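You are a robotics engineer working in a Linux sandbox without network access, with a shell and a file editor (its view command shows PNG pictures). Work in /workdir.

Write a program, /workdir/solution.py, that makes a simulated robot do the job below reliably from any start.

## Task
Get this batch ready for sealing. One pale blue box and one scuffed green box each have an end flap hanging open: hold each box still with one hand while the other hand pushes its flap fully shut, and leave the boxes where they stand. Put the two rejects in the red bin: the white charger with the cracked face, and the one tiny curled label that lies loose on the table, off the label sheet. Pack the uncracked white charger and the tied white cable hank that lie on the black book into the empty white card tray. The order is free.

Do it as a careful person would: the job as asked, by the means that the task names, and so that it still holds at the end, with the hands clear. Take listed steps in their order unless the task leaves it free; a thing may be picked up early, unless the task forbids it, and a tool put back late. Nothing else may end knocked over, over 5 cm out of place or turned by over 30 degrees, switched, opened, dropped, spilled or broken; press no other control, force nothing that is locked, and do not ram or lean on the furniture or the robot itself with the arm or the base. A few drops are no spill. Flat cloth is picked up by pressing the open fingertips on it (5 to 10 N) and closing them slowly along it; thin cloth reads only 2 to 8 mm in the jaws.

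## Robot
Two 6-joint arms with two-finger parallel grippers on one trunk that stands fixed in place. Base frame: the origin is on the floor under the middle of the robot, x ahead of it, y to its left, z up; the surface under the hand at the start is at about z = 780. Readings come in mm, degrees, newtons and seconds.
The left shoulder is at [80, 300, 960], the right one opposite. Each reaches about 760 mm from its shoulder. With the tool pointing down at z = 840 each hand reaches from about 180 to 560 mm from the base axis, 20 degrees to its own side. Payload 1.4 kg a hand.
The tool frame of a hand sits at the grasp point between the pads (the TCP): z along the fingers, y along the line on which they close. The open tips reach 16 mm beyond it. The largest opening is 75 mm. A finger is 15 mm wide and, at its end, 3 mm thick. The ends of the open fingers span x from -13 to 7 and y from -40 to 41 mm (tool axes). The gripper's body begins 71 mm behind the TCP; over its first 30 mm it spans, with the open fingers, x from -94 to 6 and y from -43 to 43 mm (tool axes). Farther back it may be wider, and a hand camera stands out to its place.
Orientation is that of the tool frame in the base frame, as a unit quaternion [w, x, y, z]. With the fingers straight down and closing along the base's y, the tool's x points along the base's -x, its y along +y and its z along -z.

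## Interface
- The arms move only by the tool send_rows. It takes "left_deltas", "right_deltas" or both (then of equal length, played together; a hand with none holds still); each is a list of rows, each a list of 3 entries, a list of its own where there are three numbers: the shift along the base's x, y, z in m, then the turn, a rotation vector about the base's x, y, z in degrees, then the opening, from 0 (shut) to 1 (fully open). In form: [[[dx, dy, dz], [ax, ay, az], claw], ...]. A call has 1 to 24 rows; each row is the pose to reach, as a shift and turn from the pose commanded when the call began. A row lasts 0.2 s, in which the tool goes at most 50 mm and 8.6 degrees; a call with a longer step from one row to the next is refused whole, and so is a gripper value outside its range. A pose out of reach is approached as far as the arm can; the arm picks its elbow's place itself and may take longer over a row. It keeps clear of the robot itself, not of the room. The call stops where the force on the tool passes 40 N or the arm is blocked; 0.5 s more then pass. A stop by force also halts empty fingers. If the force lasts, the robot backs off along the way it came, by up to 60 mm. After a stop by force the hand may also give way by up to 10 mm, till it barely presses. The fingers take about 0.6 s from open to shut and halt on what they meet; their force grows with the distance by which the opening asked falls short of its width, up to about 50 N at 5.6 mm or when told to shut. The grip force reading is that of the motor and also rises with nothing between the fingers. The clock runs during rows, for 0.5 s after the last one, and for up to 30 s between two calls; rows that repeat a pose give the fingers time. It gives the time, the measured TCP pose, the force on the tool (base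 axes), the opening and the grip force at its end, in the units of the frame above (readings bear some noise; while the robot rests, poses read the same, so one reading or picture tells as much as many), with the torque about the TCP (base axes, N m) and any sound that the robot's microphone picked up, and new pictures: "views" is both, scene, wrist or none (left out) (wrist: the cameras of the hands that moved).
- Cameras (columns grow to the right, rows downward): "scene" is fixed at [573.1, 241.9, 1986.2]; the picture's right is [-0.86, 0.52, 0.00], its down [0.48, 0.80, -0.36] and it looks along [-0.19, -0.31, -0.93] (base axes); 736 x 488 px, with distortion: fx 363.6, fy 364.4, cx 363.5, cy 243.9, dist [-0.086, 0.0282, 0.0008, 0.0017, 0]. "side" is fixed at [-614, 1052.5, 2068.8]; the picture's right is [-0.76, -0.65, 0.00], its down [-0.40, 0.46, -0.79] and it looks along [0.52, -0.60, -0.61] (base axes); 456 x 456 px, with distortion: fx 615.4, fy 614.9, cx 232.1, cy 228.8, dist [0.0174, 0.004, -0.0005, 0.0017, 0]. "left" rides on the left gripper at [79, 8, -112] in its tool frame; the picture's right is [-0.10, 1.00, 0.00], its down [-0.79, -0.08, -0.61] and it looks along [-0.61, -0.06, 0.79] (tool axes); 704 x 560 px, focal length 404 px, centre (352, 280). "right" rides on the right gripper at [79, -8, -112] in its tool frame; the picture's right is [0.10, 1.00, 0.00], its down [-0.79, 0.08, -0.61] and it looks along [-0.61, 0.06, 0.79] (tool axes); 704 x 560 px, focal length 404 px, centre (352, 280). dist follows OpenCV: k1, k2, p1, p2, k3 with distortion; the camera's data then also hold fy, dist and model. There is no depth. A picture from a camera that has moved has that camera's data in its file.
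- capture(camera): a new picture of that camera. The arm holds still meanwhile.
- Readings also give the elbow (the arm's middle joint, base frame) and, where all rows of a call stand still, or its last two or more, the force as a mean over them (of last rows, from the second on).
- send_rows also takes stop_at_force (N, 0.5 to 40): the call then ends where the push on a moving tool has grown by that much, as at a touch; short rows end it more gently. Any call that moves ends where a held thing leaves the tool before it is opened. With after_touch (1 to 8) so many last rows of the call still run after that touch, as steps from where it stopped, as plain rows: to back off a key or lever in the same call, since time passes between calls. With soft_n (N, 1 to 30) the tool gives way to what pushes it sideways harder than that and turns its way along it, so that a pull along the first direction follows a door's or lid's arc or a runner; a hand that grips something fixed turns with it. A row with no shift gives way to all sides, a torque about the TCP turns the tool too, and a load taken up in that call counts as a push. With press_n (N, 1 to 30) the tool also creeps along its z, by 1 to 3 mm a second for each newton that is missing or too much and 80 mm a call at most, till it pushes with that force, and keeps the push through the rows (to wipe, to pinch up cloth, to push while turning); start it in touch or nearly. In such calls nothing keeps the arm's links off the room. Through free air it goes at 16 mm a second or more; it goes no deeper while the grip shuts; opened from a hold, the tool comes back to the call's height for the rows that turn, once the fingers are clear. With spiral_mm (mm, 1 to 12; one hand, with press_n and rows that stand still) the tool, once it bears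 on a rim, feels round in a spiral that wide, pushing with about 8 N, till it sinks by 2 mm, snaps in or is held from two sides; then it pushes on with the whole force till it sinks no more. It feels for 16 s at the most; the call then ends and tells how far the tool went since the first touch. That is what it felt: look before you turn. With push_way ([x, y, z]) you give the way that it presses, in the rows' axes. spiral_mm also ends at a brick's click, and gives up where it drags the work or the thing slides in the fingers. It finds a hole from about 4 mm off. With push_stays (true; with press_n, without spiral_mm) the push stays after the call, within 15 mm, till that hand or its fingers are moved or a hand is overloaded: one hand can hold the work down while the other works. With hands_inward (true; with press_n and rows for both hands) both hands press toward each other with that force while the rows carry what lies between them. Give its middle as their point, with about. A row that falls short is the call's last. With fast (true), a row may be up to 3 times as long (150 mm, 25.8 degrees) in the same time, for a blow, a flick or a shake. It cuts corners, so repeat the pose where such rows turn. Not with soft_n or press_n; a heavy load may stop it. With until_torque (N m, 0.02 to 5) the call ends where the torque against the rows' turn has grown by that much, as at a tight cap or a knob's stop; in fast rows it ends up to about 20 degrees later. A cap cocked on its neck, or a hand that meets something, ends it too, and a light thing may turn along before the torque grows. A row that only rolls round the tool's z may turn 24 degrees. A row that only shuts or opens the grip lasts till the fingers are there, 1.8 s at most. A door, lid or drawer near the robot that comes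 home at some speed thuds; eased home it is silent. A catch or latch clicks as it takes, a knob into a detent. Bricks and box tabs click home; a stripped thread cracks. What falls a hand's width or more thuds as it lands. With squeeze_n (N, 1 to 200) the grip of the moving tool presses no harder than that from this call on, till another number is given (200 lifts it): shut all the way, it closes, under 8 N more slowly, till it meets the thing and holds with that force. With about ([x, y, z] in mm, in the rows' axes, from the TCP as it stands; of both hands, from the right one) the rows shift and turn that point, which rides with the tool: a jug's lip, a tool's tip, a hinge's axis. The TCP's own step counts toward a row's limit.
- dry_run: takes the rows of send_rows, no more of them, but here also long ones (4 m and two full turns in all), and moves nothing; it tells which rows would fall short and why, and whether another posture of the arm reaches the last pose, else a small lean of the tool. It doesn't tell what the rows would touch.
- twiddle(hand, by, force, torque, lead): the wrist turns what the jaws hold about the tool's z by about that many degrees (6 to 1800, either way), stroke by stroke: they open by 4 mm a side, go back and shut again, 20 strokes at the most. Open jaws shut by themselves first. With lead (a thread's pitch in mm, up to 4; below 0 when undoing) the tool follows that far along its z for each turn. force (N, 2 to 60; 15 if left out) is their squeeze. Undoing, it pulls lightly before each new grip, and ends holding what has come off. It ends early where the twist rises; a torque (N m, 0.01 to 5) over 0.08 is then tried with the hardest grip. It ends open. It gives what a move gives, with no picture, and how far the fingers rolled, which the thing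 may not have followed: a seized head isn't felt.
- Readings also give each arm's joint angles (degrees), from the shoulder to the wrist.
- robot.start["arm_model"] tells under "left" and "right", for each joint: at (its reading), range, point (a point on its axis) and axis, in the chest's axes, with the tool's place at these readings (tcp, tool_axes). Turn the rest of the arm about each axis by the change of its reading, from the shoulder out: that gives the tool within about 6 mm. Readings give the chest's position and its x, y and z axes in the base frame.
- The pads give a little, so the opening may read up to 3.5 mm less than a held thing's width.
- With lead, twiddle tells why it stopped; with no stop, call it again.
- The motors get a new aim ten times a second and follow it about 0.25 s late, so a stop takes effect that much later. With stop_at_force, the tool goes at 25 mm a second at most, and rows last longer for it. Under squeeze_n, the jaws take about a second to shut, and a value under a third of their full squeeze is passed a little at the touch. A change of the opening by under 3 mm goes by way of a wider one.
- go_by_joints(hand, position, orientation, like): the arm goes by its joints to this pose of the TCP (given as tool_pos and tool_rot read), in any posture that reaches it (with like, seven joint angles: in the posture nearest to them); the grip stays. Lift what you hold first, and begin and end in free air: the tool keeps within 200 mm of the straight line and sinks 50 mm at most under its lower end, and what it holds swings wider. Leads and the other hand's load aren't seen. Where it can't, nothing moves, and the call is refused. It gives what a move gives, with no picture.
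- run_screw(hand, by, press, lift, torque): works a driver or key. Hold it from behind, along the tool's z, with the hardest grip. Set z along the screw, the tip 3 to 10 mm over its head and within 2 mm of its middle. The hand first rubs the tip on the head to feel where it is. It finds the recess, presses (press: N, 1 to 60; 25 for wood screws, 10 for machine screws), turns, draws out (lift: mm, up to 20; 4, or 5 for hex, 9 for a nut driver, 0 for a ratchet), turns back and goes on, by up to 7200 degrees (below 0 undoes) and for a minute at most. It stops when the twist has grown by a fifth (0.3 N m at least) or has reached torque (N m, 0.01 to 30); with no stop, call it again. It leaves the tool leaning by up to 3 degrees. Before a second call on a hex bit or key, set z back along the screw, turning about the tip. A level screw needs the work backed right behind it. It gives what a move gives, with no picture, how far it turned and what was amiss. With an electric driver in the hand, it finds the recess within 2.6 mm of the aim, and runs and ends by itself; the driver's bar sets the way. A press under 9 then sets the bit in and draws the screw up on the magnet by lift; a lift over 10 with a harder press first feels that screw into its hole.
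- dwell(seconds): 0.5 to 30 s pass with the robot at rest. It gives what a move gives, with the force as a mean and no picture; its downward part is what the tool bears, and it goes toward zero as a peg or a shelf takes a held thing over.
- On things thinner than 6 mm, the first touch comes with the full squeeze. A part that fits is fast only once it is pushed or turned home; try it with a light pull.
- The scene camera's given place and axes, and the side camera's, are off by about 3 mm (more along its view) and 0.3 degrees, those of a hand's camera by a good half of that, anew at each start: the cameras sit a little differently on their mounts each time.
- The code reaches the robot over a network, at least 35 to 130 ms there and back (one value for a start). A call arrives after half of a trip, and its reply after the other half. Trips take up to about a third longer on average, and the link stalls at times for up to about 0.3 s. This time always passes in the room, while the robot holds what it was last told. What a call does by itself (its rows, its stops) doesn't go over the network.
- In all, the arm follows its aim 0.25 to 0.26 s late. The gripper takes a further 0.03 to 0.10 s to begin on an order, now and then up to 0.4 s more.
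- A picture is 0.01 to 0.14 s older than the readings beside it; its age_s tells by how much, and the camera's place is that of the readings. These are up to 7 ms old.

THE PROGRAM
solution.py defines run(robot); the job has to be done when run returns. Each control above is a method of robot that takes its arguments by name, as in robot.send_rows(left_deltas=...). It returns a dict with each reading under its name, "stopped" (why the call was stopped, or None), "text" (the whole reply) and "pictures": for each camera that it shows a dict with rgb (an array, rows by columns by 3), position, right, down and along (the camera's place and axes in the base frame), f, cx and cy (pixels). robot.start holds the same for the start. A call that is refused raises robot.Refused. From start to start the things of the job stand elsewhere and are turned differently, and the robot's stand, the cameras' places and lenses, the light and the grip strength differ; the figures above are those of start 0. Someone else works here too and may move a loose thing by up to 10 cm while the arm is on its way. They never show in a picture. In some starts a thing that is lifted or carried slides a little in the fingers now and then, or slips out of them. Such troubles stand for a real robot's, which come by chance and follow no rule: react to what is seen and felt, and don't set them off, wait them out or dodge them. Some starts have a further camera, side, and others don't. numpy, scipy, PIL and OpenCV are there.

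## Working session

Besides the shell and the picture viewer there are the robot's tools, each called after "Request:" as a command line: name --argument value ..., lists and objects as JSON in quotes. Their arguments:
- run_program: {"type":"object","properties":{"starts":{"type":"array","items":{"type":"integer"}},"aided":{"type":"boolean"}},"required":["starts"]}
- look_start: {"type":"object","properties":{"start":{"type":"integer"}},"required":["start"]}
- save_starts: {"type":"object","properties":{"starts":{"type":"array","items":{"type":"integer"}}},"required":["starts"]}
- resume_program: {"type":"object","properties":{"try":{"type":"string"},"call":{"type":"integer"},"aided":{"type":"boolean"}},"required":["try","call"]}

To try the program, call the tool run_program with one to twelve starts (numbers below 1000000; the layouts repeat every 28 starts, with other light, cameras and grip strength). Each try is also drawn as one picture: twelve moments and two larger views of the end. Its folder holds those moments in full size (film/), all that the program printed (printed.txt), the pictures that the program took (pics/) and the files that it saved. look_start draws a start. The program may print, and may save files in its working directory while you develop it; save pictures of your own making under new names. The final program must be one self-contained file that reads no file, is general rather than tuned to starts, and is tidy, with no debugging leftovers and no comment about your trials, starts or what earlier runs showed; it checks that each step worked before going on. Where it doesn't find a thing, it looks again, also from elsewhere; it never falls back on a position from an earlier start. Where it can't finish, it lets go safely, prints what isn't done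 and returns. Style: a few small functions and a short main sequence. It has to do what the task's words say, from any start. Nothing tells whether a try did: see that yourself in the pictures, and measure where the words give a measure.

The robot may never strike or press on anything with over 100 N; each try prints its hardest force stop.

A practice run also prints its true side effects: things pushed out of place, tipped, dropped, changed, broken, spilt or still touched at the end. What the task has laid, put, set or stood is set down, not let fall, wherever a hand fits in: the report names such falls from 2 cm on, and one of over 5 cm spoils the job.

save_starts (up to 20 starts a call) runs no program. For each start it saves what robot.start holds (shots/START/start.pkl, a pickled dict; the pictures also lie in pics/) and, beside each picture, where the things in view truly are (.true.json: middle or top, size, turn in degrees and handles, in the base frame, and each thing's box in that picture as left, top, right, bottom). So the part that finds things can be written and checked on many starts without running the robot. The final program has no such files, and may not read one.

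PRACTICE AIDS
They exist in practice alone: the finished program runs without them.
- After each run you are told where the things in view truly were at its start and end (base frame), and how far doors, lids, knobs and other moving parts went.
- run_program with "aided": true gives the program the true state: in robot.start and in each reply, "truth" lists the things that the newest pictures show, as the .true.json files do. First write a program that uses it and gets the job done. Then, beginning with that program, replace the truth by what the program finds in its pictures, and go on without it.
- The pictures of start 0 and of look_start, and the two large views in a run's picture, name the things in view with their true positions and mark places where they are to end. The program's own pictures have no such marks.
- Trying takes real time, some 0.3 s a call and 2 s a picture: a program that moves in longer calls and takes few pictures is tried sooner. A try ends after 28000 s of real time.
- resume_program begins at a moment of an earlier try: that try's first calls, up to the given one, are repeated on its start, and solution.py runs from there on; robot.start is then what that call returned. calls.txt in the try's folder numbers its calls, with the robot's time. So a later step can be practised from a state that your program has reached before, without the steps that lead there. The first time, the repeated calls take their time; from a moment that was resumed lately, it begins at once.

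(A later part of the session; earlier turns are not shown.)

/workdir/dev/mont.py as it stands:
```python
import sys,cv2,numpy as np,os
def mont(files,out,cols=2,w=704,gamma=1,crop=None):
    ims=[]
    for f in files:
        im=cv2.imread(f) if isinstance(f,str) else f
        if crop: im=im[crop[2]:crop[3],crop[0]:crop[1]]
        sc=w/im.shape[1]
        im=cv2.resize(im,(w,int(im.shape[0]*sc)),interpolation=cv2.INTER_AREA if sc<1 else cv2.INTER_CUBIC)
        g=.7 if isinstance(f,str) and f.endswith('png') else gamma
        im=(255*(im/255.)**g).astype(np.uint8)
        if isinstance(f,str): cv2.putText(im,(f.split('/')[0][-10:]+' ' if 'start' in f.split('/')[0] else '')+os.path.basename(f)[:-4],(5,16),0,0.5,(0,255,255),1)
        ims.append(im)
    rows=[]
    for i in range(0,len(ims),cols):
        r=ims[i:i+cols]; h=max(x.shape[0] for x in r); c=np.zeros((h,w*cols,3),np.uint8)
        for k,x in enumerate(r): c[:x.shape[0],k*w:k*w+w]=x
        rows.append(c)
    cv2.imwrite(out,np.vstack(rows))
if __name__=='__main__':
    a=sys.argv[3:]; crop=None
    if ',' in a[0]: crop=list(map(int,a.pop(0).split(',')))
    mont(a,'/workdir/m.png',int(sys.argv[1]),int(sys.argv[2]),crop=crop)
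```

```bash
cd /workdir; cat src/d_plan.py; cat dev/wrap.py; cat dev/mk.sh
```

```text
# ---------------------------------------------------------------- planning

# A plan holds poses from high above down to the goal, their cost, and the opening to come down with.
Plan = namedtuple('Plan', 'poses cost width')
# A held thing: its name, its origin and axes in the tool frame, and the plan that took it.
Load = namedtuple('Load', 'name origin axes plan')
PAD = np.array([-1., 0., 6.])
HOVER, HOLDING_FORCE = 8, 11


def corners(load):
    """Points all over a held thing, in the tool frame."""
    points = [grid(*[np.linspace(-h, h, 2 + int(h / 12)) for h in b.half]) @ b.axes.T + b.centre
              for b in SOLIDS.get(load.name, SHAPES[load.name])]
    return np.concatenate(points) @ load.axes.T + load.origin


def hand_balls(width, load=None):
    """The hand, and what it holds, as centres and radii in the tool frame."""
    fingers = [(x, side * (width / 2 + y), z, 0)
               for z, rear, front, thick in finger_sections((16, 9, 1, -8, -17, -26, -36, -46, -55))
               for x in np.linspace(rear, front, 2 + int((front - rear) / 24))
               for side in (-1, 1) for y in (0, thick)]
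    balls = np.concatenate([
        fingers, grid(np.linspace(-91, 2, 7), np.linspace(-1, 1, 7) * (width / 2 + 22), [-62], [6]),
        grid(np.linspace(-87, -2, 6), span(38, 19), (-76, -94), [9]),
        grid([-44], [0], (-115, -145, -175), [34]), grid((5, 25, 45, 65), [0], [-117], [11]),
        [(84, 0, -119, 19)]])
    balls[:, 3] += .03 * (16 - balls[:, 2])
    if load:
        balls = np.r_[balls, np.pad(corners(load), ((0, 0), (0, 1)))]
    return balls[:, :3], balls[:, 3]


def body_balls(hand, pose, balls):
    """The hand's balls at these poses, with those of wrist, forearm and upper arm."""
    _, (shoulder, _), (elbow, _), (neck, _), (wrist, ahead), _ = joint_lines(hand, *pose)
    arm = np.stack([wrist + 75 * ahead, wrist + 35 * ahead, *np.linspace(neck, elbow, 6),
                    *np.linspace(elbow, shoulder, 6)[1:-1]], 1)
    return (np.concatenate([balls[0] @ inverse(pose[1]) + pose[0][:, None], arm], 1),
            np.r_[balls[1], 42, 42, np.full(6, 51), np.full(4, 35)])


def bulk(arm, pose, balls):
    """An arm's balls as they truly lie, and as the robot's own guard reckons them from the readings."""
    guarded = np.r_[balls[0], [WRIST + (0, 0, 75)]], np.r_[balls[1], 55]
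    return body_balls(arm.hand, pose, balls), body_balls(arm.hand, arm.world.reading(arm.hand, pose), guarded)


def swept(arm, poses, width):
    """The bulk of an arm in all these poses, with its berth."""
    both = bulk(arm, tuple(map(np.array, zip(*poses))), hand_balls(width, arm.load))
    return [(centres.reshape(-1, 3), np.tile(radii, len(poses)) + berth)
            for (centres, radii), berth in zip(both, (6, arm.berth))]


def clearance(arm, pose, balls, obstacles, other=None):
    """The room, up to 30 mm, that the arm has at each pose, also from the other arm's bulk."""
    centres, radii = body_balls(arm.hand, pose, balls)
    gaps = np.full(centres.shape[:2], 30.) + radii
    for b in obstacles:
        near = centres[..., 2] < b.centre[2] + abs(b.axes[2]) @ b.half + gaps
        gaps[near] = np.minimum(gaps[near], distance(centres[near], b))
    room = (gaps - radii).min(1)
    for (centres, radii), (points, sizes) in zip(bulk(arm, pose, balls), other) if other else ():
        for group in (sizes < 36, sizes >= 36):
            gaps, index = cKDTree(points[group]).query(centres, distance_upper_bound=85 + sizes[group].max())
            room = np.minimum(room, (gaps - np.r_[sizes[group], 0][index] - radii).min(1))
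    return room


def within_reach(coords):
    """The same arm coordinates, drawn in and pitched up as far as the arm's limits ask."""
    coords = np.array(coords)
    for _ in range(3):
        pitch = np.radians(coords[..., 3])
        level = np.sqrt(np.maximum(496 ** 2 - (coords[..., 2] + NECK * np.cos(pitch)) ** 2, 0))
        coords[..., 1] = np.minimum(coords[..., 1], level + 20 + NECK * np.sin(pitch))
        coords[..., 3] = np.maximum(coords[..., 3], 87 - arm_plane(coords)[2])
    return coords


def stops(top, rim=0):
    """The stops on the way down past a top or a rim: each one's height over the goal, and how far
    it is drawn back toward the wrist. Drawn back, the camera sees the near side of a wide rim."""
    heights = np.r_[max(95, top + 40), top + 15, np.linspace(top + 3, 0, 3 + int(top / 50))]
    backs = np.maximum(heights - max(42, top - 40), 0)
    backs[:2] += rim
    heights[1:3] += rim / 10
    return list(zip(heights, backs))


def way_in(arm, positions, axes, halts):
    """Poses at these stops over goals. Those that are drawn back keep within the arm's reach."""
    poses = []
    for height, back in halts:
        pose = positions + height * UP - back * axes[..., 2] * (1, 1, 0), axes
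        poses.append(arm.posed(within_reach(arm.coords(pose))) if back else pose)
    return poses


def choose(arm, stages, cost, room):
    """The cheapest way through the stages, counting the wrist's turn, limits and tight room.

    stages(index) gives poses, the goal last, and room(index) the clearance, for some candidates.
    """
    def cramped(spare):
        return np.where(spare > 0, 16 * np.exp(-abs(spare) / 6), np.inf)

    index = np.flatnonzero(np.isfinite(cost))
    goals = stages(index)[-1]
    cost[index] += .03 * norm(turn_between(arm.pose[1], goals[1]))
    least = cost[index] + cramped(slack(arm.coords(goals)))
    index, least = index[np.argsort(least)], np.sort(least)
    best, lowest = None, np.inf
    for first in range(0, min(len(index), 6000), 100):
        if least[first] >= lowest:
            break
        batch = index[first:first + 100]
        free, spare = room(batch), np.min([slack(arm.coords(pose)) for pose in stages(batch)], 0)
        total = np.where(free > 0, cost[batch] + cramped(spare) + 30 * np.exp(-abs(free) / 3), np.inf)
        if total.min() < lowest:
            best, lowest = batch[total.argmin()], total.min()
    if best is None:
        raise Trouble('the %s hand has no way there' % arm.hand)
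    return [(positions[0], axes[0]) for positions, axes in stages([best])], lowest


def plan_descent(arm, positions, axes, cost, width, halts, obstacles):
    """The best of these goals to come down to from above."""
    balls = hand_balls(width, arm.load)

    def stages(index):
        return way_in(arm, positions[index], axes[index], halts)

    def room(index):
        return np.min([clearance(arm, pose, balls, obstacles) for pose in stages(index)], 0)

    return Plan(*choose(arm, stages, cost, room), width)


def plan_view(arm, target, twist=0):
    """A pose from which the hand's camera looks down on a point."""
    bearing = azimuth(target - root(arm.hand))
    twists, tilts, aways = grid(span(80, 10), np.arange(0, 51, 5), np.arange(70, 260, 15)).T
    axes = facing(bearing + twists, tilts)
    positions = target - axes[..., 2] * aways[:, None]
    obstacles, eyes = arm.world.obstacles(), positions + axes @ arm.eye[0]
    cost = .1 * abs(twists - twist) + .15 * abs(tilts - 10) + .05 * abs(aways - 145)
    cost += 10 * np.any([hidden(eyes, target + 8 * UP, b) for b in obstacles], 0)
    tall = [b._replace(half=b.half + 25) for b in obstacles]
    return plan_descent(arm, positions, axes, cost, 75, [(0, 0)], tall).poses[0]


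def plan_grasp(arm, name, tilt_wanted):
    """A grasp from above, across the thing's width.

    The label is pinched by the faces of its raised half, or by its edges if it lies face down. So as not
    to rub it down for good, the fingertips stay off the table and the one under that half arrives first.
    """
    world, flat = arm.world, 'label' in name
    skews, tilts, leans = grid(np.arange(0, 360, 10 if flat else 180), np.arange(-20, 56, 5),
                               span(4 if flat else 16, 4)).T
    axes = facing(world.places[name][2] + skews + 90, tilts, leans)
    middle = world.point(name, (0, -2, 0) if flat else (0, 0, size(name)[2] / 2))
    positions = middle - axes @ (TIP if flat else PAD)
    if name == 'label':
        positions += 5.5 * axes[..., 1] * (axes[..., 1] @ rot('z', world.places[name][2])[:, 1:2])
    cost = (1 + flat) * (.25 * abs(tilts - tilt_wanted) + .9 * abs(leans))
    cost += .4 * abs(wrap(skews - 90 * (name == 'label'), 180))
    plans = []
    for gap, price in ((20, 0), (12, 5)):
        width = GRIP_WIDTH[name] + gap
        tips = grid((-4, 6), (-width / 2 - 2, width / 2 + 2), [16]) @ inverse(axes) + positions[:, None]
        lift = np.maximum(world.bases[name] + (.62 * size(name)[2] if flat else 3) - tips[..., 2].min(1), 0)
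        try:
            plans.append(plan_descent(arm, positions + lift[:, None] * UP, axes, cost + price, width,
                                      stops(size(name)[2]), world.obstacles()))
        except Trouble as trouble:
            failure = trouble
    if not plans:
        raise failure
    return min(plans, key=lambda plan: plan.cost)


def tray_spots(world, name):
    """Headings in the tray's axes, points for the thing's middle, and what each costs."""
    first = not any(world.holds('tray', other) for other in GRIP_WIDTH)
    quarter, skew, along, aside = grid((0, 90, 180, 270), span(12, 6), span(8, 8), span(39, 3)).T
    points = apply(rot('z', quarter), np.c_[along, aside, 0 * aside])
    wall = np.where(quarter % 180, *size('tray')[:2]) - GRIP_WIDTH[name] / 2 - 17
    cost = .2 * abs(skew) + .1 * abs(along) + first * (.8 * abs(abs(aside) - wall) - .8 * wall)
    return quarter + skew, points, np.where(abs(aside) > 5, cost, np.inf)


def bin_spots():
    """Headings in the bin's axes, points for the gripper's middle, and what each costs."""
    quarter, skew, x, y, drop = grid((0, 90, 180, 270), span(20, 10), span(10, 10), span(60, 15), (0, 14, 34)).T
    return quarter + skew, np.c_[x, y, drop], .1 * abs(skew) + .1 * abs(x) + .03 * abs(y) + 2 * drop


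def plan_set_down(arm, container):
    """A pose that sets the held thing on the floor of the tray or the bin.

    The label stays just off the floor, where the fingertips would glue it to themselves.
    """
    world, load, deep, sticky = arm.world, arm.load, container == 'bin', 'label' in arm.load.name
    headings, points, costs = bin_spots() if deep else tray_spots(world, load.name)
    slants = grid(np.arange(-10, 41, 10), span(16, 16)) if deep else grid(np.arange(0, 56, 5), span(30, 10))
    spot, slant = grid(np.flatnonzero(np.isfinite(costs)), np.arange(len(slants))).astype(int).T
    axes = facing(world.places[container][2] + headings[spot], *slants[slant].T)
    width = GRIP_WIDTH[load.name] + (20 if sticky else 7)
    held = corners(load)
    middle = (held.min(0) + held.max(0)) / 2
    positions = world.point(container, points[spot]) - axes @ ((-44, 0, -45) if deep else middle)
    tips = grid((-4, 6), (-width / 2 - 3, width / 2 + 3), [17.5])
    lowest = (axes[:, 2] @ np.r_[held, tips].T).min(1)
    positions[:, 2] = TABLE + SUPPORTS[container] + points[spot, 2] - lowest + 3 * sticky
    fall = axes[:, 2] @ middle - lowest - size(load.name)[2] / 2
    cost = costs[spot] + fall * (.5 if deep else 1.2) + (.1 + sticky) * abs(slants[slant, 1])
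    halts = stops(size(container)[2], 0 if deep else 55)
    return plan_descent(arm, positions, axes, cost, width - 6, halts, world.obstacles())._replace(width=width)


def tilt_for(world, hand, container):
    """About the least tilt of the tool with which the hand reaches into a container."""
    tilts = np.arange(0, 51, 5)
    target = world.point(container, (0, 0, 20))
    axes = facing(azimuth(target - root(hand)), tilts)
    short = slack(arm_coords(hand, target - axes @ PAD, axes)) < 25
    return 0 if container == 'bin' else min(5 * short.sum(), 45)


def flap_track(name, angles):
    """Where, in a box's axes, a fingertip bears on the flap as it stands at these angles."""
    hinge, length, sense = FLAPS[name][:3]
    edge = apply(rot('x', sense * np.asarray(angles)), (0, 0, sense * length))
    return hinge + edge * ((1, 1, .7) if sense > 0 else .76) - 5 * UP * (sense > 0)


def plan_push(arm, name, other=None):
    """A way for the shut fingers to go tip first along the flap's arc, from above to shut."""
    world, balls = arm.world, hand_balls(0)
    inward = rot('z', world.places[name][2])[:, 1]
    twists, tilts, leans, aside = grid(span(90, 10), np.arange(0, 56, 5), span(40, 10), span(15, 15)).T
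    axes = facing(azimuth(inward) + twists, tilts, leans)
    fingers = balls[0][balls[1] < 1.3]
    forward = inward @ axes @ fingers.T
    lead = forward[:, fingers[:, 2] > 15].max(1) - forward[:, fingers[:, 2] < -5].max(1)
    offset = aside[:, None] * np.cross(inward, UP) - axes @ TIP - 3 * inward
    track = world.point(name, flap_track(name, np.linspace(HANGING + 18, 0, 9)))
    start = track[0] - 8 * inward
    obstacles = [b for b in world.obstacles() if not any(
        np.allclose(b.centre, part.centre) for part in world.blocks(name)[1:])]

    def stages(index):
        return (way_in(arm, start + offset[index], axes[index], [(70, 70), (0, 0)])
                + [(point + offset[index], axes[index]) for point in track])

    def room(index):
        poses = stages(index)
        poses = [poses[0], poses[1], poses[6], (poses[-1][0] - 7 * inward, poses[-1][1])]
        return np.min([clearance(arm, pose, balls, obstacles, other) for pose in poses], 0)

    cost = 3 * np.maximum(3 - lead, 0) + .03 * abs(twists) + .08 * abs(leans) + .1 * abs(aside) + .05 * tilts
    return Plan(*choose(arm, stages, cost, room), 0)


def plan_hold(arm, name, other=None):
    """A way to press both fingertips on a box's top, clear of the other arm."""
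    (half_x, half_y, top), balls, obstacles = size(name), hand_balls(24), arm.world.obstacles()
    headings, tilts, x, y = grid(np.arange(0, 360, 15), np.arange(0, 51, 5), span(half_x - 24, 17),
                                 span(half_y - 24, 14)).T
    axes = facing(headings, tilts)
    positions = arm.world.point(name, np.c_[x, y, np.full(len(x), top)]) - axes @ (5, 0, 16)

    def stages(index):
        touch = positions[index], axes[index]
        return way_in(arm, *touch, [(HOVER + 65, 65), (HOVER, 0)]) + [pressing(arm.hand, touch, HOLDING_FORCE)]

    def room(index):
        return np.min([clearance(arm, pose, balls, blocks, other)
                       for pose, blocks in zip(stages(index), (obstacles, obstacles, []))], 0)

    return Plan(*choose(arm, stages, .1 * tilts + .1 * abs(x) + .03 * abs(y), room), 24)


def plan_route(arm, goal, width):
    """The lowest way over everything from the present pose to a goal, in steps of one row."""
    hand, balls, obstacles = arm.hand, hand_balls(width, arm.load), arm.world.obstacles()
    other = swept(arm.other, [arm.other.pose], arm.other.width)
    ends = np.array([arm.coords(arm.pose), arm.coords(goal)])
    cramped = min(clearance(arm, arm.posed(ends[:1]), balls, obstacles, other)[0], 0)
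    best, widest = None, -np.inf
    for radius, level in itertools.product((np.inf, 260), (0, 40, 80, 130, 190)):
        over = ends.copy()
        over[:, 1] = np.minimum(ends[:, 1], radius)
        over[:, 2] = np.maximum(ends[:, 2], max(ends[:, 2].min() + level, min(ends[:, 2].max(), 150)))
        turns = [ends[0], *within_reach(over), ends[1]]
        coords = np.concatenate([rows_between(hand, a, b) for a, b in zip(turns, turns[1:])] + [ends[1:]])
        positions, axes = arm.posed(coords)
        wanted = np.minimum(norm(positions - arm.pose[0]) / 4 + cramped, norm(positions - goal[0]) / 4)
        room = (clearance(arm, (positions, axes), balls, obstacles, other) - np.minimum(wanted - 4, 22)).min()
        room = min(room, slack(coords).min() - min(slack(ends).min(), 4) + 3)
        if room > widest:
            best, widest = (positions, axes), room
        if room > 0:
            break
    if widest < -12:
        raise Trouble('the %s hand finds no free way' % hand)
    return best


def rows_between(hand, a, b):
    positions, axes = arm_pose(hand, np.linspace(a, b, 41))
    steps = max(norm(np.diff(positions, axis=0)).max() / 32, norm(turn_between(axes[:-1], axes[1:])).max() / 6.5)
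    return np.linspace(a, b, int(np.ceil(40 * steps - 1e-6)) + 1)[1:]




# ================= dev wrapper
import time, pickle, traceback
np.set_printoptions(precision=1, suppress=True, linewidth=220)
G = type('G', (), dict(n=0, clock=0, depth=0, looks=[], shots=[], rgb=None, arms={}))
def log(*a):
    print(*a, file=open('log.txt', 'a'))
class Proxy:
    def __init__(s, r): s.r = r; s.start = r.start; s.Refused = r.Refused
    def capture(s, **k):
        G.n += 1; G.shots.append(G.n); o = s.r.capture(**k); G.rgb = o['pictures'][k['camera']]; return o
    def send_rows(s, **k):
        G.n += 1; o = s.r.send_rows(**k); G.clock = o['clock']; return o
_pinit = Picture.__init__
def pinit(s, d):
    _pinit(s, d); s.rgb = d['rgb']; s.n = G.n
Picture.__init__ = pinit
_send = Arm.send
def send(s, poses, step=45, **o):
    poses = list(poses); h = s.hand; G.arms[h] = s
    try: r = _send(s, poses, step, **o)
    except Trouble:
        log('   %3d LOST' % G.n, s.pose[0], s.width, s.reply['stopped'], s.reply['text'][-300:] if not s.reply['stopped'] else ''); raise
    extra = [l[:200] for l in s.reply['text'].split('\n') if not l.startswith(('left_', 'right_', 'chest', 'clock', 'left joints', 'right joints', 'truth'))]
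    log('   %3d %5.1f' % (G.n, G.clock), h[0], len(poses), poses[-1][0], 'err', s.pose[0] - poses[-1][0], '%.1f' % norm(turn_between(s.pose[1], poses[-1][1])), 'F', np.array(s.reply[h + '_ft_force']), *(('H', s.other.pose[0], np.array(s.reply[s.other.hand + '_ft_force'])) if s.other.preload else ()), 'w', s.width, 'G' if o else '', extra or '')
    return r
Arm.send = send
def draw(im, pic, blocks, col, k=1):
    for b in blocks:
        if (b.centre - pic.position) @ pic.axes[:, 2] < 50 + .3 * b.half.max(): continue
        m, p, o, t = edges(b, 1000)
        for a, c in zip(m - p, m + p):
            u = pic.project(np.array([a, c]) @ b.axes.T + b.centre) * k
            cv2.line(im, tuple((u[0] * 8 - 4).astype(int)), tuple((u[1] * 8 - 4).astype(int)), col, 1, cv2.LINE_AA, 3)
def overlay(w, pic, cam):
    im = (255 * (pic.rgb[..., ::-1] / 255) ** .75).astype(np.uint8).copy()
    for n in w.places: draw(im, pic, w.blocks(n), (0, 255, 255) if n in LANDMARKS else (255, 0, 255))
    a = G.arms.get(cam)
    if a and a.load:
        p, R = a.pose
        draw(im, pic, [b._replace(centre=p + R @ (a.load.origin + a.load.axes @ b.centre), axes=R @ a.load.axes @ b.axes) for b in SHAPES[a.load.name]], (0, 255, 0))
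    cv2.imwrite('v%03d.jpg' % pic.n, im[:400] if cam != 'scene' else im); pic.cam = cam
_obs = World.observe
def obs(w, pic, cam, aim):
    sh = []; ff = w.fine_fit; p0, a0 = aim(w.state[w.slot[cam]])
    def spy(*a):
        o = ff(*a); sh.append((o[2], len(a[1]))); return o
    w.fine_fit = spy; ok = _obs(w, pic, cam, aim); del w.fine_fit
    at = np.array([0, 0, 140. if cam != 'scene' else 1200])
    log('  look', pic.n, cam, ok, '%.2f/%d' % (sh[-1] if sh else (0, 0)), 'jump', pic.position + pic.axes @ at - p0 - a0 @ at, '%.1f' % norm(turn_between(a0, pic.axes)))
    overlay(w, pic, cam); a = G.arms.get(cam)
    G.looks.append(dict(n=pic.n, k=G.shots.index(pic.n), cam=cam, position=pic.position, axes=pic.axes, world=copy.deepcopy(w.__dict__), arm=a and {k: v for k, v in a.__dict__.items() if k in ('hand', 'load', 'opening', 'zero', 'reading', 'width', 'eye')}))
    return ok
World.observe = obs
_bp = best_place
def best_place(w, pic, name, area):
    t = time.process_time(); o = _bp(w, pic, name, area)
    log('  best', pic.n, name, o[0], '%.2f' % o[1], 'd', o[0] - w.places[name] if name in w.places else '', '%.1fs' % (time.process_time() - t)); return o
_find = find
def find(w, pic, *a):
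    o = _find(w, pic, *a)
    if hasattr(pic, 'cam'): overlay(w, pic, pic.cam)
    return o
def traced(name):
    f = globals()[name]
    def g(*a, **k):
        t = time.process_time(); tag = [x if isinstance(x, str) else x.hand for x in a if isinstance(x, (str, Arm))]
        if name in ('survey', 'search', 'pick_up', 'set_down', 'shut_flap', 'put_back', 'hold_down', 'push_home'): log('>', name, *tag, '@%d' % G.n)
        try: o = f(*a, **k)
        except Trouble as e:
            log('!!', name, *tag, e); raise
        if isinstance(o, Plan):
            p, R = o.poses[-1]; e = Rotation.from_matrix(R @ DOWN).as_euler('ZXY', degrees=True)
            log('  ' + name, *tag, p, 'head %.0f tilt %.0f lean %.0f w %.0f cost %.0f slack %.0f' % (e[0], -e[2], e[1], o.width, o.cost, min(slack(a[0].coords(q)) for q in o.poses)), '%.1fs' % (time.process_time() - t))
        if name in ('mount_shift', 'lies_there', 'shows_shut', 'lower', 'in_place'): log('  =' + name, o)
        return o
    globals()[name] = g
for n_ in TRACED if 'TRACED' in globals() else ('mount_shift', 'survey', 'search', 'pick_up', 'set_down', 'shut_flap', 'put_back', 'hold_down', 'push_home', 'lies_there', 'shows_shut', 'lower', 'in_place', 'plan_route', 'plan_grasp', 'plan_set_down', 'plan_push', 'plan_hold'): traced(n_)
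_run = run
def run(robot):
    try: _run(Proxy(robot))
    except Exception:
        log(traceback.format_exc()); print(traceback.format_exc()[-600:])
    log('END calls', G.n, 'clock', G.clock, 'cpu %.0f' % time.process_time())
    for l in G.looks:
        if l['arm'] and l['arm']['load']: l['arm']['load'] = tuple(l['arm']['load'])[:3] + (None,)
    pickle.dump(G.looks, open('looks.pkl', 'wb'))
ONLY = None
_attempt = attempt
def attempt(arms, job, *a):
    if ONLY and not any(x in ONLY for x in a if isinstance(x, str)): return None
    return _attempt(arms, job, *a)
cd /workdir/src; python3 -c "
import glob
open('/workdir/dev/sol.py','w').write('\n\n'.join(open(f).read().rstrip('\n')+'\n' for f in sorted(glob.glob('[a-z]_*.py'))))"
cat /workdir/dev/sol.py /workdir/dev/wrap.py > /workdir/solution.py
```

```bash
cd /workdir; ls -d */ | head -30; ls runs 2>/dev/null | tail -12; cat dev/sm.py; cat dev/crop.py; cat dev/lv.py
```

```text
dev/
pics/
runs/
shots/
src/
src_v1/
src_v2/
src_v3/
src_v4/
src_v5/
src_v6/
start0/
047_start55
048_start53
049_start53
050_start53
051_start37
051_start53
051_start56
051_start57
051_start58
051_start60
051_start61
051_start62
"""summary of runs: troubles, stops, check results"""
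import sys,glob,re
for d in sorted(glob.glob('/workdir/runs/%s_start*'%sys.argv[1]),key=lambda s:int(s.split('start')[1])):
    L=open(d+'/log.txt').read().split('\n'); print('==',d.split('/')[-1],L[-2][:60]); n=0; last=''
    for l in L:
        m=re.match(r' +(\d+) ',l)
        if m: n=m[1]
        if l.startswith('!! plan_hold') or l.startswith('!! plan_push'): continue
        if l.startswith('!!'):
            if l.split()[-4:]!=last: print('  @%s'%n,l[:130])
            last=l.split()[-4:]
        elif 'LOST' in l or "['stops so far: 1']" not in l and ("['" in l and "['heard: thud'" not in l): print('  @%s'%n,l[l.find('[\'') if "['" in l else 0:][:200])
        elif l.startswith('> search') and 'label' not in l or l.startswith('> put_back') or 'Error' in l: print('  @%s'%n,l[:130])
        elif l.startswith('  best') and ' d [' in l:
            v=[float(x) for x in re.search(r'd \[(.*?)\]',l)[1].split()]; sc=float(re.search(r'\] ([-\d.]+) d',l)[1])
            if max(map(abs,v[:2]))>12 and sc>.38 and not(' bin ' in l and sc<.6) and '-v' in sys.argv: print('   ',l[:100])
    print('   lower',' '.join('%.0f'%float(l.split()[1]) for l in L if l.startswith('  =lower')))
"""python3 crop.py x y run:n,n,... : crops around a table point"""
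import sys
from ds import *
P=np.array([float(sys.argv[1]),float(sys.argv[2]),782.]); ims=[]; R=float(os.environ.get('R',30))
for a in sys.argv[3:]:
    if '@' in a: P=np.array([*map(float,a[1:].split(',')),782.]); continue
    run,ns=a.split(':'); ns=list(map(int,ns.split(',')))
    for l,get in looks(run):
        if l['n'] in ns:
            p,W=get(); u=p.project(P); r=int(R/p.pixel_size(P))
            im=cv2.getRectSubPix(p.rgb[...,::-1].copy(),(2*r,2*r),tuple(map(float,u))); im=(255*(cv2.resize(im,(200,200),interpolation=cv2.INTER_CUBIC)/255)**.7).astype(np.uint8)
            cv2.putText(im,run[2:3]+run[9:]+':%d'%l['n'],(3,15),0,.5,(0,255,255),1); ims.append(im)
ims+=[0*ims[0]]*(-len(ims)%6); cv2.imwrite('/workdir/m.png',np.vstack([np.hstack(ims[i:i+6]) for i in range(0,len(ims),6)]))
"""label scores on recorded looks: python3 lv.py variant"""
import sys,re,glob,pickle
from multiprocessing import Pool
from ds import *
import sol
def variant(K,TREND,RAISED):
  def label_likeness(picture, halves, gap, places, base):
    points, axes = grid(span(11, gap), span(14, gap), [2]), rot('z', places[:, 2])
    origin = np.c_[places[:, :2], np.broadcast_to(base, len(places))][:, None]
    eye, look = (picture.position - origin) @ axes, 0
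    for half, sense in zip(halves, (1, -1)):
        start, ray = (eye - half.centre) @ half.axes, (points - eye) @ half.axes
        hit = start - ray * start[..., 2:] / ray[..., 2:]
        inset = np.minimum(half.half[0] - abs(hit[..., 0]), half.half[1] - sense * hit[..., 1])
        cover = np.clip(np.minimum(inset, half.half[1] + sense * hit[..., 1]) / gap + .5, 0, 1)
        face = np.sign(start[..., 2])
        frame = (face > 0) * np.exp(-(inset - 1.5) ** 2 / gap) / np.sqrt(max(gap, 1))
        lit = face * half.axes[2, 2]; lit = lit - RAISED * (1 - abs(lit))
        look = look + cover * (np.stack([lit * (1 - frame) - .3 * frame, K * .6 * frame]) - look)
    t = picture.at(points @ inverse(axes) + origin)
    shown = np.isfinite(t[..., 0]).all(1)
    t = np.nan_to_num(np.stack([t @ (1, 1, -1), K * t[..., 2]]))
    Q = np.linalg.qr(points if TREND else points[:, 2:])[0]
    look, t = (v - v @ Q @ Q.T for v in (look, t))
    return shown * (look * t).sum((0, 2)) / np.sqrt((look ** 2).sum((0, 2)) * ((t ** 2).sum((0, 2)) + .0016 * len(points)))
  return label_likeness
def cases():
    out=[]
    for d in sorted(glob.glob('/workdir/runs/0[2-9]*_start*')):
        r=d.split('/')[-1]
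        if r[:3] not in('024','038','047','051'): continue
        L=open(d+'/log.txt').read().split('\n'); i=next((k for k,l in enumerate(L) if l.startswith('> pick_up right label')),None)
        if i is None: continue
        f=lambda l:(int(l.split()[1]),np.array([float(x) for x in re.search(r'\[(.*?)\]',l)[1].split()]))
        b=[l for l in L[:i] if re.match(r'  best \d+ label \[',l)]; n0,p0=f(b[-1]); out.append((r,n0,'search',p0)); seen=[]
        for l in L[i+1:]:
            if l.startswith(('>','!!','  =lower')): break
            if re.match(r'  best \d+ label \[',l) and f(l)[0] not in seen: seen.append(f(l)[0])
        if r[:3]!='024' or 1:
            for n,k in zip(seen[-2:],('top','close')): out.append((r,n,k,p0))
        if r in('038_start42','038_start48'):
            j=[k for k,l in enumerate(L) if l.startswith('> search right label')][1]
            for l in L[j:]:
                if re.match(r'  best \d+ label \[',l) and float(re.search(r'\] ([-\d.]+) d',l)[1])>.55: out.append((r,f(l)[0],'neg',f(l)[1]))
    return out
V={'old':None,'trend':(0,1,0),'red1':(1,1,0),'red2':(2,1,0),'red2d':(2,1,.6),'red3d':(3,1,.6)}
def job(a):
    r,cs=a; res=[]; old=sol.label_likeness
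    for l,get in looks(r):
        for _,n,k,p0 in cs:
            if l['n']!=n: continue
            p,W=get(); W.places.pop('label',None); row=[]
            for v in V.values():
                sol.label_likeness=variant(*v) if v else old
                g=max(.5,p.pixel_size(np.r_[p0[:2],780])); H=shape('label',0)
                def fit(seeds):
                    for gg,st in((1.4,1.2),(max(g,.8),.6),(g,.25)):
                        seeds,sc=climb(lambda q:sol.label_likeness(p,H,max(gg,g),q,780.),seeds,np.array([1,1,5])*st); seeds=seeds[:2]
                    return seeds[0],sc[0]
                pl,s=fit(p0+grid((-2,2),(-2,2),[0]))
                fl=fit((pl+np.r_[rot('z',pl[2])[:2,1]*7,180]+grid([0],[0],(0,)))) [1]
                row.append((s,pl-p0,fl))
            sol.label_likeness=old; res.append((r,n,k,row))
    return res
if __name__=='__main__':
    C=cases(); R=sum(Pool(2).map(job,[(r,[c for c in C if c[0]==r]) for r in sorted({c[0] for c in C})]),[]); pickle.dump(R,open('lv.pkl','wb'))
    for k in('search','top','close','neg'):
        print(k,sum(x[2]==k for x in R))
        for i,v in enumerate(V):
            s=np.array([x[3][i][0] for x in R if x[2]==k]); d=np.array([x[3][i][1] for x in R if x[2]==k])
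            print('  %-6s'%v,np.round(np.percentile(s,[0,10,50,90,100]),2),'over flip',np.round(np.percentile([x[3][i][0]-x[3][i][2] for x in R if x[2]==k],[0,50]),2),'dxy',np.round(np.median(d[:,:2],0),1),np.round(np.percentile(norm(d[:,:2]),[50,90]),1))
```

```bash
cd /workdir; for s in 57 62; do echo == $s; grep -n "set_down right" runs/051_start$s/log.txt | head -3; awk '/> set_down right/{f=1} f' runs/051_start$s/log.txt | cut -c1-170 | head -60; done; cat dev/ds.py
```

```text
== 57
93:> set_down right bin @50
94:  plan_set_down right bin [ 574.6 -613.9  809.5] head -147 tilt -10 lean 16 w 32 cost 48 slack 1 4.4s
208:> set_down right bin @125
> set_down right bin @50
  plan_set_down right bin [ 574.6 -613.9  809.5] head -147 tilt -10 lean 16 w 32 cost 48 slack 1 4.4s
    52 159.2 r 40 [ 527.1 -584.8  974.7] err [-0.8  1.8  8.4] 1.0 F [-5.1  4.1 -2.1] w 0.0  
    53 160.0 r 1 [ 527.1 -584.8  974.7] err [  1.3  -0.4 -10.1] 0.9 F [ 2.8 -1.6  1. ] w 0.0  
    54 160.7 r 1 [ 527.1 -584.8  974.7] err [-0.  -0.5 -3.5] 0.5 F [ 9.2 -6.   2.1] w 0.0  
  best 55 bin [ 548.4 -617.8  122.7] 0.99 d [-3. -1.  0.] 0.1s
  best 55 bin [ 537.4 -624.8  122.7] 0.99 d [-14.  -8.   0.] 0.2s
  =in_place True
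  look 55 right True 0.88/32 jump [ 0.2 -0.3  0. ] 0.7
    56 162.8 r 2 [ 537.4 -590.6  949.7] err [-1.7 -0.4 17. ] 1.8 F [-7.1  5.  -1.4] w 0.0  
    57 163.5 r 1 [ 537.4 -590.6  949.7] err [ 1.3 -1.5 -3.5] 0.5 F [-6.   3.4 -2.9] w 0.0  
  best 58 bin [ 551.9 -613.2  123.1] 0.99 d [1. 3. 0.] 0.0s
  best 58 bin [ 562.9 -606.2  123.1] 0.99 d [12. 10.  0.] 0.2s
  =in_place True
  look 58 right True 1.00/17 jump [ 0.  -0.1  0.1] 0.1
    59 165.3 r 1 [ 541.8 -592.4  937.7] err [ 0.5 -1.1  1.6] 0.4 F [ 6.7 -5.5  2.4] w 0.0 G 
    60 167.4 r 1 [ 553.2 -598.2  905.6] err [-1.5  1.9 -0.9] 0.5 F [-0.6  0.7  0.1] w 0.0 G 
    61 168.2 r 1 [ 553.2 -598.2  904.7] err [-0.   0.4  0.4] 0.2 F [-5.7  3.9 -0.4] w 0.0 G 
    62 170.8 r 1 [ 573.7 -612.4  873.5] err [ 2.  -1.7  1.9] 0.7 F [-7.   3.6  0.6] w 0.0 G 
    63 171.6 r 1 [ 573.7 -612.4  873.5] err [-0.1  0.1 -4.2] 0.2 F [-7.3  5.  -0.6] w 0.0 G 
    64 173.5 r 1 [ 573.7 -612.4  841.5] err [ 1.4 -0.8  8.2] 0.4 F [ 7.  -6.1  1.9] w 0.0 G 
    65 174.6 r 1 [ 575.1 -613.2  841.7] err [-1.1 -0.8 -0.6] 0.2 F [ 6.8 -4.5  1.2] w 0.0 G 
    66 176.9 r 1 [ 573.7 -612.4  809.5] err [ 0.2 -0.7  0.6] 0.2 F [ 5.  -3.3  2.1] w 0.0 G 
  =lower 0.5587197783736428
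    67 178.0 r 1 [ 573.8 -613.2  810. ] err [ 0.5  0.  -3.9] 0.3 F [ 0.4 -0.3  0.6] w 32.0 G 
    68 179.0 r 1 [ 573.8 -613.2  799. ] err [ 0.4 -0.2  6.2] 0.3 F [-6.7  4.8  3. ] w 32.0  
    70 185.6 r 7 [ 526.  -583.6  974.7] err [  0.6   2.3 -20.4] 1.8 F [ 9.3 -6.3  0.9] w 32.0  
    71 186.6 r 1 [ 526.  -583.6  974.7] err [-1.   2.6 -0.5] 0.7 F [-6.3  4.7 -4.7] w 32.0  
  look 72 right True 1.00/25 jump [-0.1 -0.  -0. ] 0.4
  =lies_there False
    73 192.0 r 22 [ 480.5 -594.8  961.5] err [-0.7 -1.1  4.1] 1.7 F [ 4.9 -3.8  1.2] w 74.9  
  look 74 right True 0.89/47 jump [-0.2 -0.1 -0.5] 0.3
  =lies_there False
> search right label label face down @74
    75 193.2 r 2 [ 473.1 -593.3  970.5] err [ 0.2  0.6 -0.4] 0.5 F [ 5.7 -4.3  2.3] w 74.9  
  look 76 right True 0.91/47 jump [ 0.1  0.4 -0. ] 0.1
  best 76 label [ 540.8 -519.9   80.7] 0.43 d  4.6s
  best 76 label face down [ 540.2 -520.1  -88. ] 0.59 d  3.9s
    77 203.8 r 6 [ 467.5 -486.8  918.6] err [ 0.  -1.   6.9] 0.7 F [ 2.8 -1.5  0.8] w 74.9  
    78 204.6 r 1 [ 467.5 -486.8  918.6] err [-0.7 -1.   2. ] 0.6 F [ 0.5 -1.7  1.1] w 74.9  
  look 79 right True 0.94/36 jump [-2.3  1.2  1.9] 0.3
  best 79 label [ 646.1 -500.6  -33. ] 0.46 d  5.5s
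  best 79 label face down [ 629.7 -471.2  -14.1] 0.63 d  4.5s
    80 218.7 r 17 [ 102.6 -552.3  980. ] err [ 2.  -2.8 -4.1] 0.5 F [ 0.7 -3.4  0.3] w 74.9  
    82 224.3 r 24 [ 586.4 -408.6  918.6] err [-0.1  3.   8.2] 1.0 F [ 2.1 -0.9  1.7] w 74.9  
    83 225.1 r 1 [ 586.4 -408.6  918.6] err [-1.2  0.8 -0.4] 0.3 F [-7.3  1.6 -0.5] w 74.9  
  look 84 right True 0.69/13 jump [-0.2  0.5  0.5] 0.1
  best 84 label [ 765.9 -532.5   -2.5] 0.44 d  5.3s
  best 84 label face down [ 629.2 -471.1  -22.8] 0.54 d  4.8s
    85 237.8 r 9 [ 476.1 -589.1  960.2] err [ -0.4   0.4 -12.8] 1.7 F [ 3.4 -3.   0. ] w 74.9  
    86 238.5 r 1 [ 476.1 -589.1  960.2] err [ 0.1  1.5 -4.6] 0.6 F [-1.5  2.4 -3.8] w 74.9  
  look 87 right True 0.90/30 jump [ 0.3  0.  -0.4] 0.1
  best 87 label [ 542.2 -519.9  111.6] 0.42 d  4.4s
  best 87 label face down [ 640.  -470.8  -66.2] 0.61 d  4.4s
    88 249.8 r 8 [ 561.6 -431.9  931.6] err [ 0.4 -1.1 17.8] 2.0 F [1.1 0.2 2. ] w 74.9  
    89 250.6 r 1 [ 561.6 -431.9  931.6] err [-0.8 -0.3 -0.2] 0.4 F [0.3 0.1 0.9] w 74.9  
  look 90 right True 0.89/18 jump [-0.   0.7  1.3] 0.2
  best 90 label [ 648.9 -398.6 -171.5] 0.42 d  4.7s
  best 90 label face down [ 647.8 -403.   -88.1] 0.57 d  4.5s
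    91 262.9 r 11 [ 435.  -613.2  986.7] err [ 0.1 -0.9 -3.7] 0.7 F [-5.9  3.9 -3.1] w 74.9  
== 62
93:> set_down right bin @50
94:  plan_set_down right bin [ 534.3 -646.8  808.8] head -107 tilt 40 lean 16 w 32 cost 31 slack 16 4.8s
> set_down right bin @50
  plan_set_down right bin [ 534.3 -646.8  808.8] head -107 tilt 40 lean 16 w 32 cost 31 slack 16 4.8s
    51 153.8 r 11 [ 519.5 -586.3  974.3] err [ 0.1  1.6 13.1] 1.0 F [-3.4  1.5 -0.8] w 0.0  
    52 154.5 r 1 [ 519.5 -586.3  974.3] err [ 2.2 -0.8 -1.5] 0.1 F [-0.7  0.5  1.2] w 0.0  
  best 53 bin [ 496.3 -659.   143.5] 0.98 d [-3. -7.  1.] 0.0s
  best 53 bin [ 495.3 -658.   143.5] 0.99 d [-4. -6.  1.] 0.2s
  =in_place True
  look 53 right True 0.86/35 jump [-0.1  0.4 -0.9] 0.7
    54 156.8 r 2 [ 526.3 -606.9  949. ] err [-2.5  0.3 -2.8] 0.6 F [-7.9  3.2 -1.4] w 0.0  
  best 55 bin [ 501.1 -650.4  143.8] 0.99 d [1. 3. 1.] 0.1s
  best 55 bin [ 500.1 -651.4  143.8] 0.99 d [0. 2. 1.] 0.2s
  =in_place True
  look 55 right True 0.79/28 jump [-0.  -0.3 -0.1] 0.1
    56 158.7 r 1 [ 528.2 -614.6  937. ] err [ 1.7 -0.5  2.3] 0.7 F [ 3.1 -1.   1.6] w 0.0 G 
    57 159.4 r 1 [ 528.2 -614.6  937. ] err [ 1.  -0.7  0.1] 0.2 F [1.2 0.7 1. ] w 0.0 G 
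    58 161.8 r 1 [ 531.6 -637.8  904.9] err [-1.4  0.8 -0.2] 0.6 F [-7.   4.8 -1.2] w 0.0 G 
    59 164.0 r 1 [ 534.4 -646.7  872.8] err [ 2.3 -1.7  3.6] 0.5 F [ 1.6 -0.7  2.2] w 0.0 G 
    60 165.0 r 1 [ 534.4 -646.7  872.8] err [-1.3  0.9 -7.4] 0.6 F [ 2.1 -0.1  0.7] w 0.0 G 
    61 166.7 r 1 [ 534.4 -646.7  840.8] err [1.9 0.2 5.9] 0.3 F [ 1.3 -0.9  0.5] w 0.0 G 
    62 167.7 r 1 [ 534.4 -646.7  840.8] err [ 1.3 -1.3 -1.3] 0.3 F [0.3 0.  0.8] w 0.0 G 
    63 168.5 r 1 [ 534.4 -646.7  839.5] err [ 0.4 -0.2 -1.5] 0.1 F [ 2.8 -0.3  0.3] w 0.0 G 
    64 170.5 r 1 [ 534.4 -646.7  808.8] err [-0.8  0.2  5.2] 0.2 F [0.1 0.3 2. ] w 0.0 G 
    65 171.5 r 1 [ 534.4 -646.7  808.8] err [-1.4  0.7 -2.3] 0.5 F [-1.1  0.7  0.9] w 0.0 G 
  =lower -2.3391697314009434
    66 172.5 r 1 [ 532.9 -646.   806.5] err [-0.7 -0.1 -3. ] 0.2 F [-4.8  2.9  1.1] w 32.0 G 
    67 173.4 r 1 [ 532.9 -646.   795.5] err [ 0.3 -0.4  6.9] 0.2 F [-7.1  4.4  1.5] w 32.0  
    69 179.8 r 7 [ 519.8 -586.2  974.3] err [  0.5   0.9 -19.3] 1.4 F [ 5.1 -2.3 -0.5] w 32.0  
    70 180.6 r 1 [ 519.8 -586.2  974.3] err [-0.8 -0.4  4.7] 0.2 F [-8.1  2.3 -4.2] w 32.0  
  look 71 right True 0.79/39 jump [-0.8  0.4  0.2] 0.3
  =lies_there False
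    72 184.2 r 14 [ 464.5 -605.6  969.8] err [-0.7  0.8 -3. ] 0.7 F [ 1.8 -0.9 -0.2] w 74.8  
  look 73 right True 0.81/32 jump [-0.  -0.3 -0. ] 0.5
  =lies_there False
> search right label label face down @73
    74 185.6 r 2 [ 464.5 -605.6  965.8] err [-0.2 -0.1  0.6] 0.1 F [ 5.1 -3.1  2.1] w 74.8  
  look 75 right True 0.81/32 jump [ 0.1 -0.1  0.1] 0.1
  best 75 label [ 529.5 -660.3  -29.3] 0.69 d  3.6s
  best 75 label face down [ 530.6 -657.5  -34.9] 0.78 d  3.5s
  look 76 right True 0.81/32 jump [0. 0. 0.] 0.0
  =lies_there False
    77 194.2 r 2 [ 461.6 -605.1  969.8] err [ 1.5 -0.5 -0.9] 0.1 F [ 6.5 -4.5  1.8] w 74.8  
  look 78 right True 0.82/33 jump [0.  0.1 0. ] 0.0
  =lies_there False
> search right label label face down @78
    79 195.5 r 2 [ 456.5 -601.2  979.4] err [ 2.1 -0.7  1.9] 0.9 F [ 5.  -4.   2.8] w 74.8  
  look 80 right True 0.78/32 jump [0.2 0.  0.1] 0.0
  best 80 label [ 529.4 -660.4  -27.3] 0.74 d  3.6s
  best 80 label face down [ 530.  -657.1  -33.6] 0.84 d  3.4s
  look 81 right True 0.81/32 jump [-0.   0.1 -0. ] 0.0
  =lies_there False
    82 204.0 r 2 [ 461.  -604.7  969.8] err [-2.8  1.7  9.7] 0.5 F [-3.7  3.1 -2.3] w 74.8  
    83 204.8 r 1 [ 461.  -604.7  969.8] err [-1.3  1.6 -0. ] 0.6 F [ 1.1 -1.3  1.7] w 74.8  
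  look 84 right True 0.73/33 jump [-0.1 -0.2  0.3] 0.1
  =lies_there False
> search right label label face down @84
    85 206.1 r 2 [ 456.  -600.9  979.4] err [ 2.9 -1.3 -9.6] 0.9 F [-4.3  2.7 -2.6] w 74.8  
    86 206.9 r 1 [ 456.  -600.9  979.4] err [-1.2 -0.4 -0.7] 0.1 F [ 2.1 -1.2 -0.6] w 74.8  
  look 87 right True 0.76/34 jump [-0.1  0.2 -0.2] 0.1
  best 87 label [ 529.5 -660.3  -26.4] 0.70 d  4.3s
  best 87 label face down [ 529.3 -656.2 -126.7] 0.74 d  3.4s
from tv import *
from mont import mont
import pickle,glob,json,os,re
def looks(run):
    """yields (record, picture, world)"""
    D='/workdir/runs/'+run; L=pickle.load(open(D+'/looks.pkl','rb'))
    F=sorted(f for f in glob.glob(D+'/pics/*.png') if not os.path.basename(f).startswith('000'))
    zero={l['cam']:l['arm']['zero'] for l in L if l['arm']}; eye={l['cam']:l['arm']['eye'] for l in L if l['arm']}
    for l in L:
        if 'k' not in l: continue
        def get(l=l):
            f=F[l['k']]; assert l['cam'] in f,(f,l['cam'])
            d=json.load(open(f[:-4]+'.json')); d['rgb']=cv2.imread(f)[...,::-1].copy(); p=Picture(d); p.rgb=d['rgb']
            W=World(); W.__dict__.update(l['world'])
            if l['arm']:
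                a=l['arm']; p.position,p.axes=eye[l['cam']]; p.tones-=zero[l['cam']]
                for h in hand_hulls(75 if not a['zero'].any() else a['width']): p.blank(h,4)
                if a['load']: ld=Load(*a['load'][:3],None); p.raw=p.tones.copy(); p.blank(corners(ld),14)
            p.position,p.axes=l['position'],l['axes']
            if not l['arm']: p.tones-=table_tone([p])
            return p,W
        yield l,get
def truth_of(run): return load_start(int(run.split('start')[1])%28)[1]
def rect(p,place,z,rx,ry,res):
    X,Y=np.meshgrid(np.arange(-rx,rx,res),np.arange(-ry,ry,res))
    P=np.stack([X,Y,0*X],-1)@rot('z',place[2]).T+(*place[:2],z); uv=p.project(P).astype(np.float32)-.5
    return cv2.remap(p.rgb[...,::-1].copy(),uv[...,0],uv[...,1],cv2.INTER_CUBIC)
def bests(run,name):
    o={}
    for l in open('/workdir/runs/%s/log.txt'%run):
        m=re.match(r'  best (\d+) %s \[(.*?)\] ([-\d.]+)'%name,l)
        if m: o.setdefault(int(m[1]),(np.array(m[2].split(),float),float(m[3])))
    return o
```

```bash
cd /workdir/dev; cat > /tmp/mm.py <<'E'
import sys,cv2,numpy as np
ims=[]
for a in sys.argv[1:]:
    r,ns=a.split(':')
    for n in ns.split(','):
        im=cv2.imread('/workdir/runs/%s/v%03d.jpg'%(r,int(n)))[:400,:704]
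        cv2.putText(im,r+':'+n,(3,15),0,.5,(0,255,255),1); ims.append(im)
ims+=[0*ims[0]]*(len(ims)%2)
cv2.imwrite('/workdir/m.png',np.vstack([np.hstack(ims[i:i+2]) for i in range(0,len(ims),2)]))
E
cp /tmp/mm.py mm.py; python3 mm.py 051_start57:72,74 051_start62:71,73
```

```text
(no output)
```

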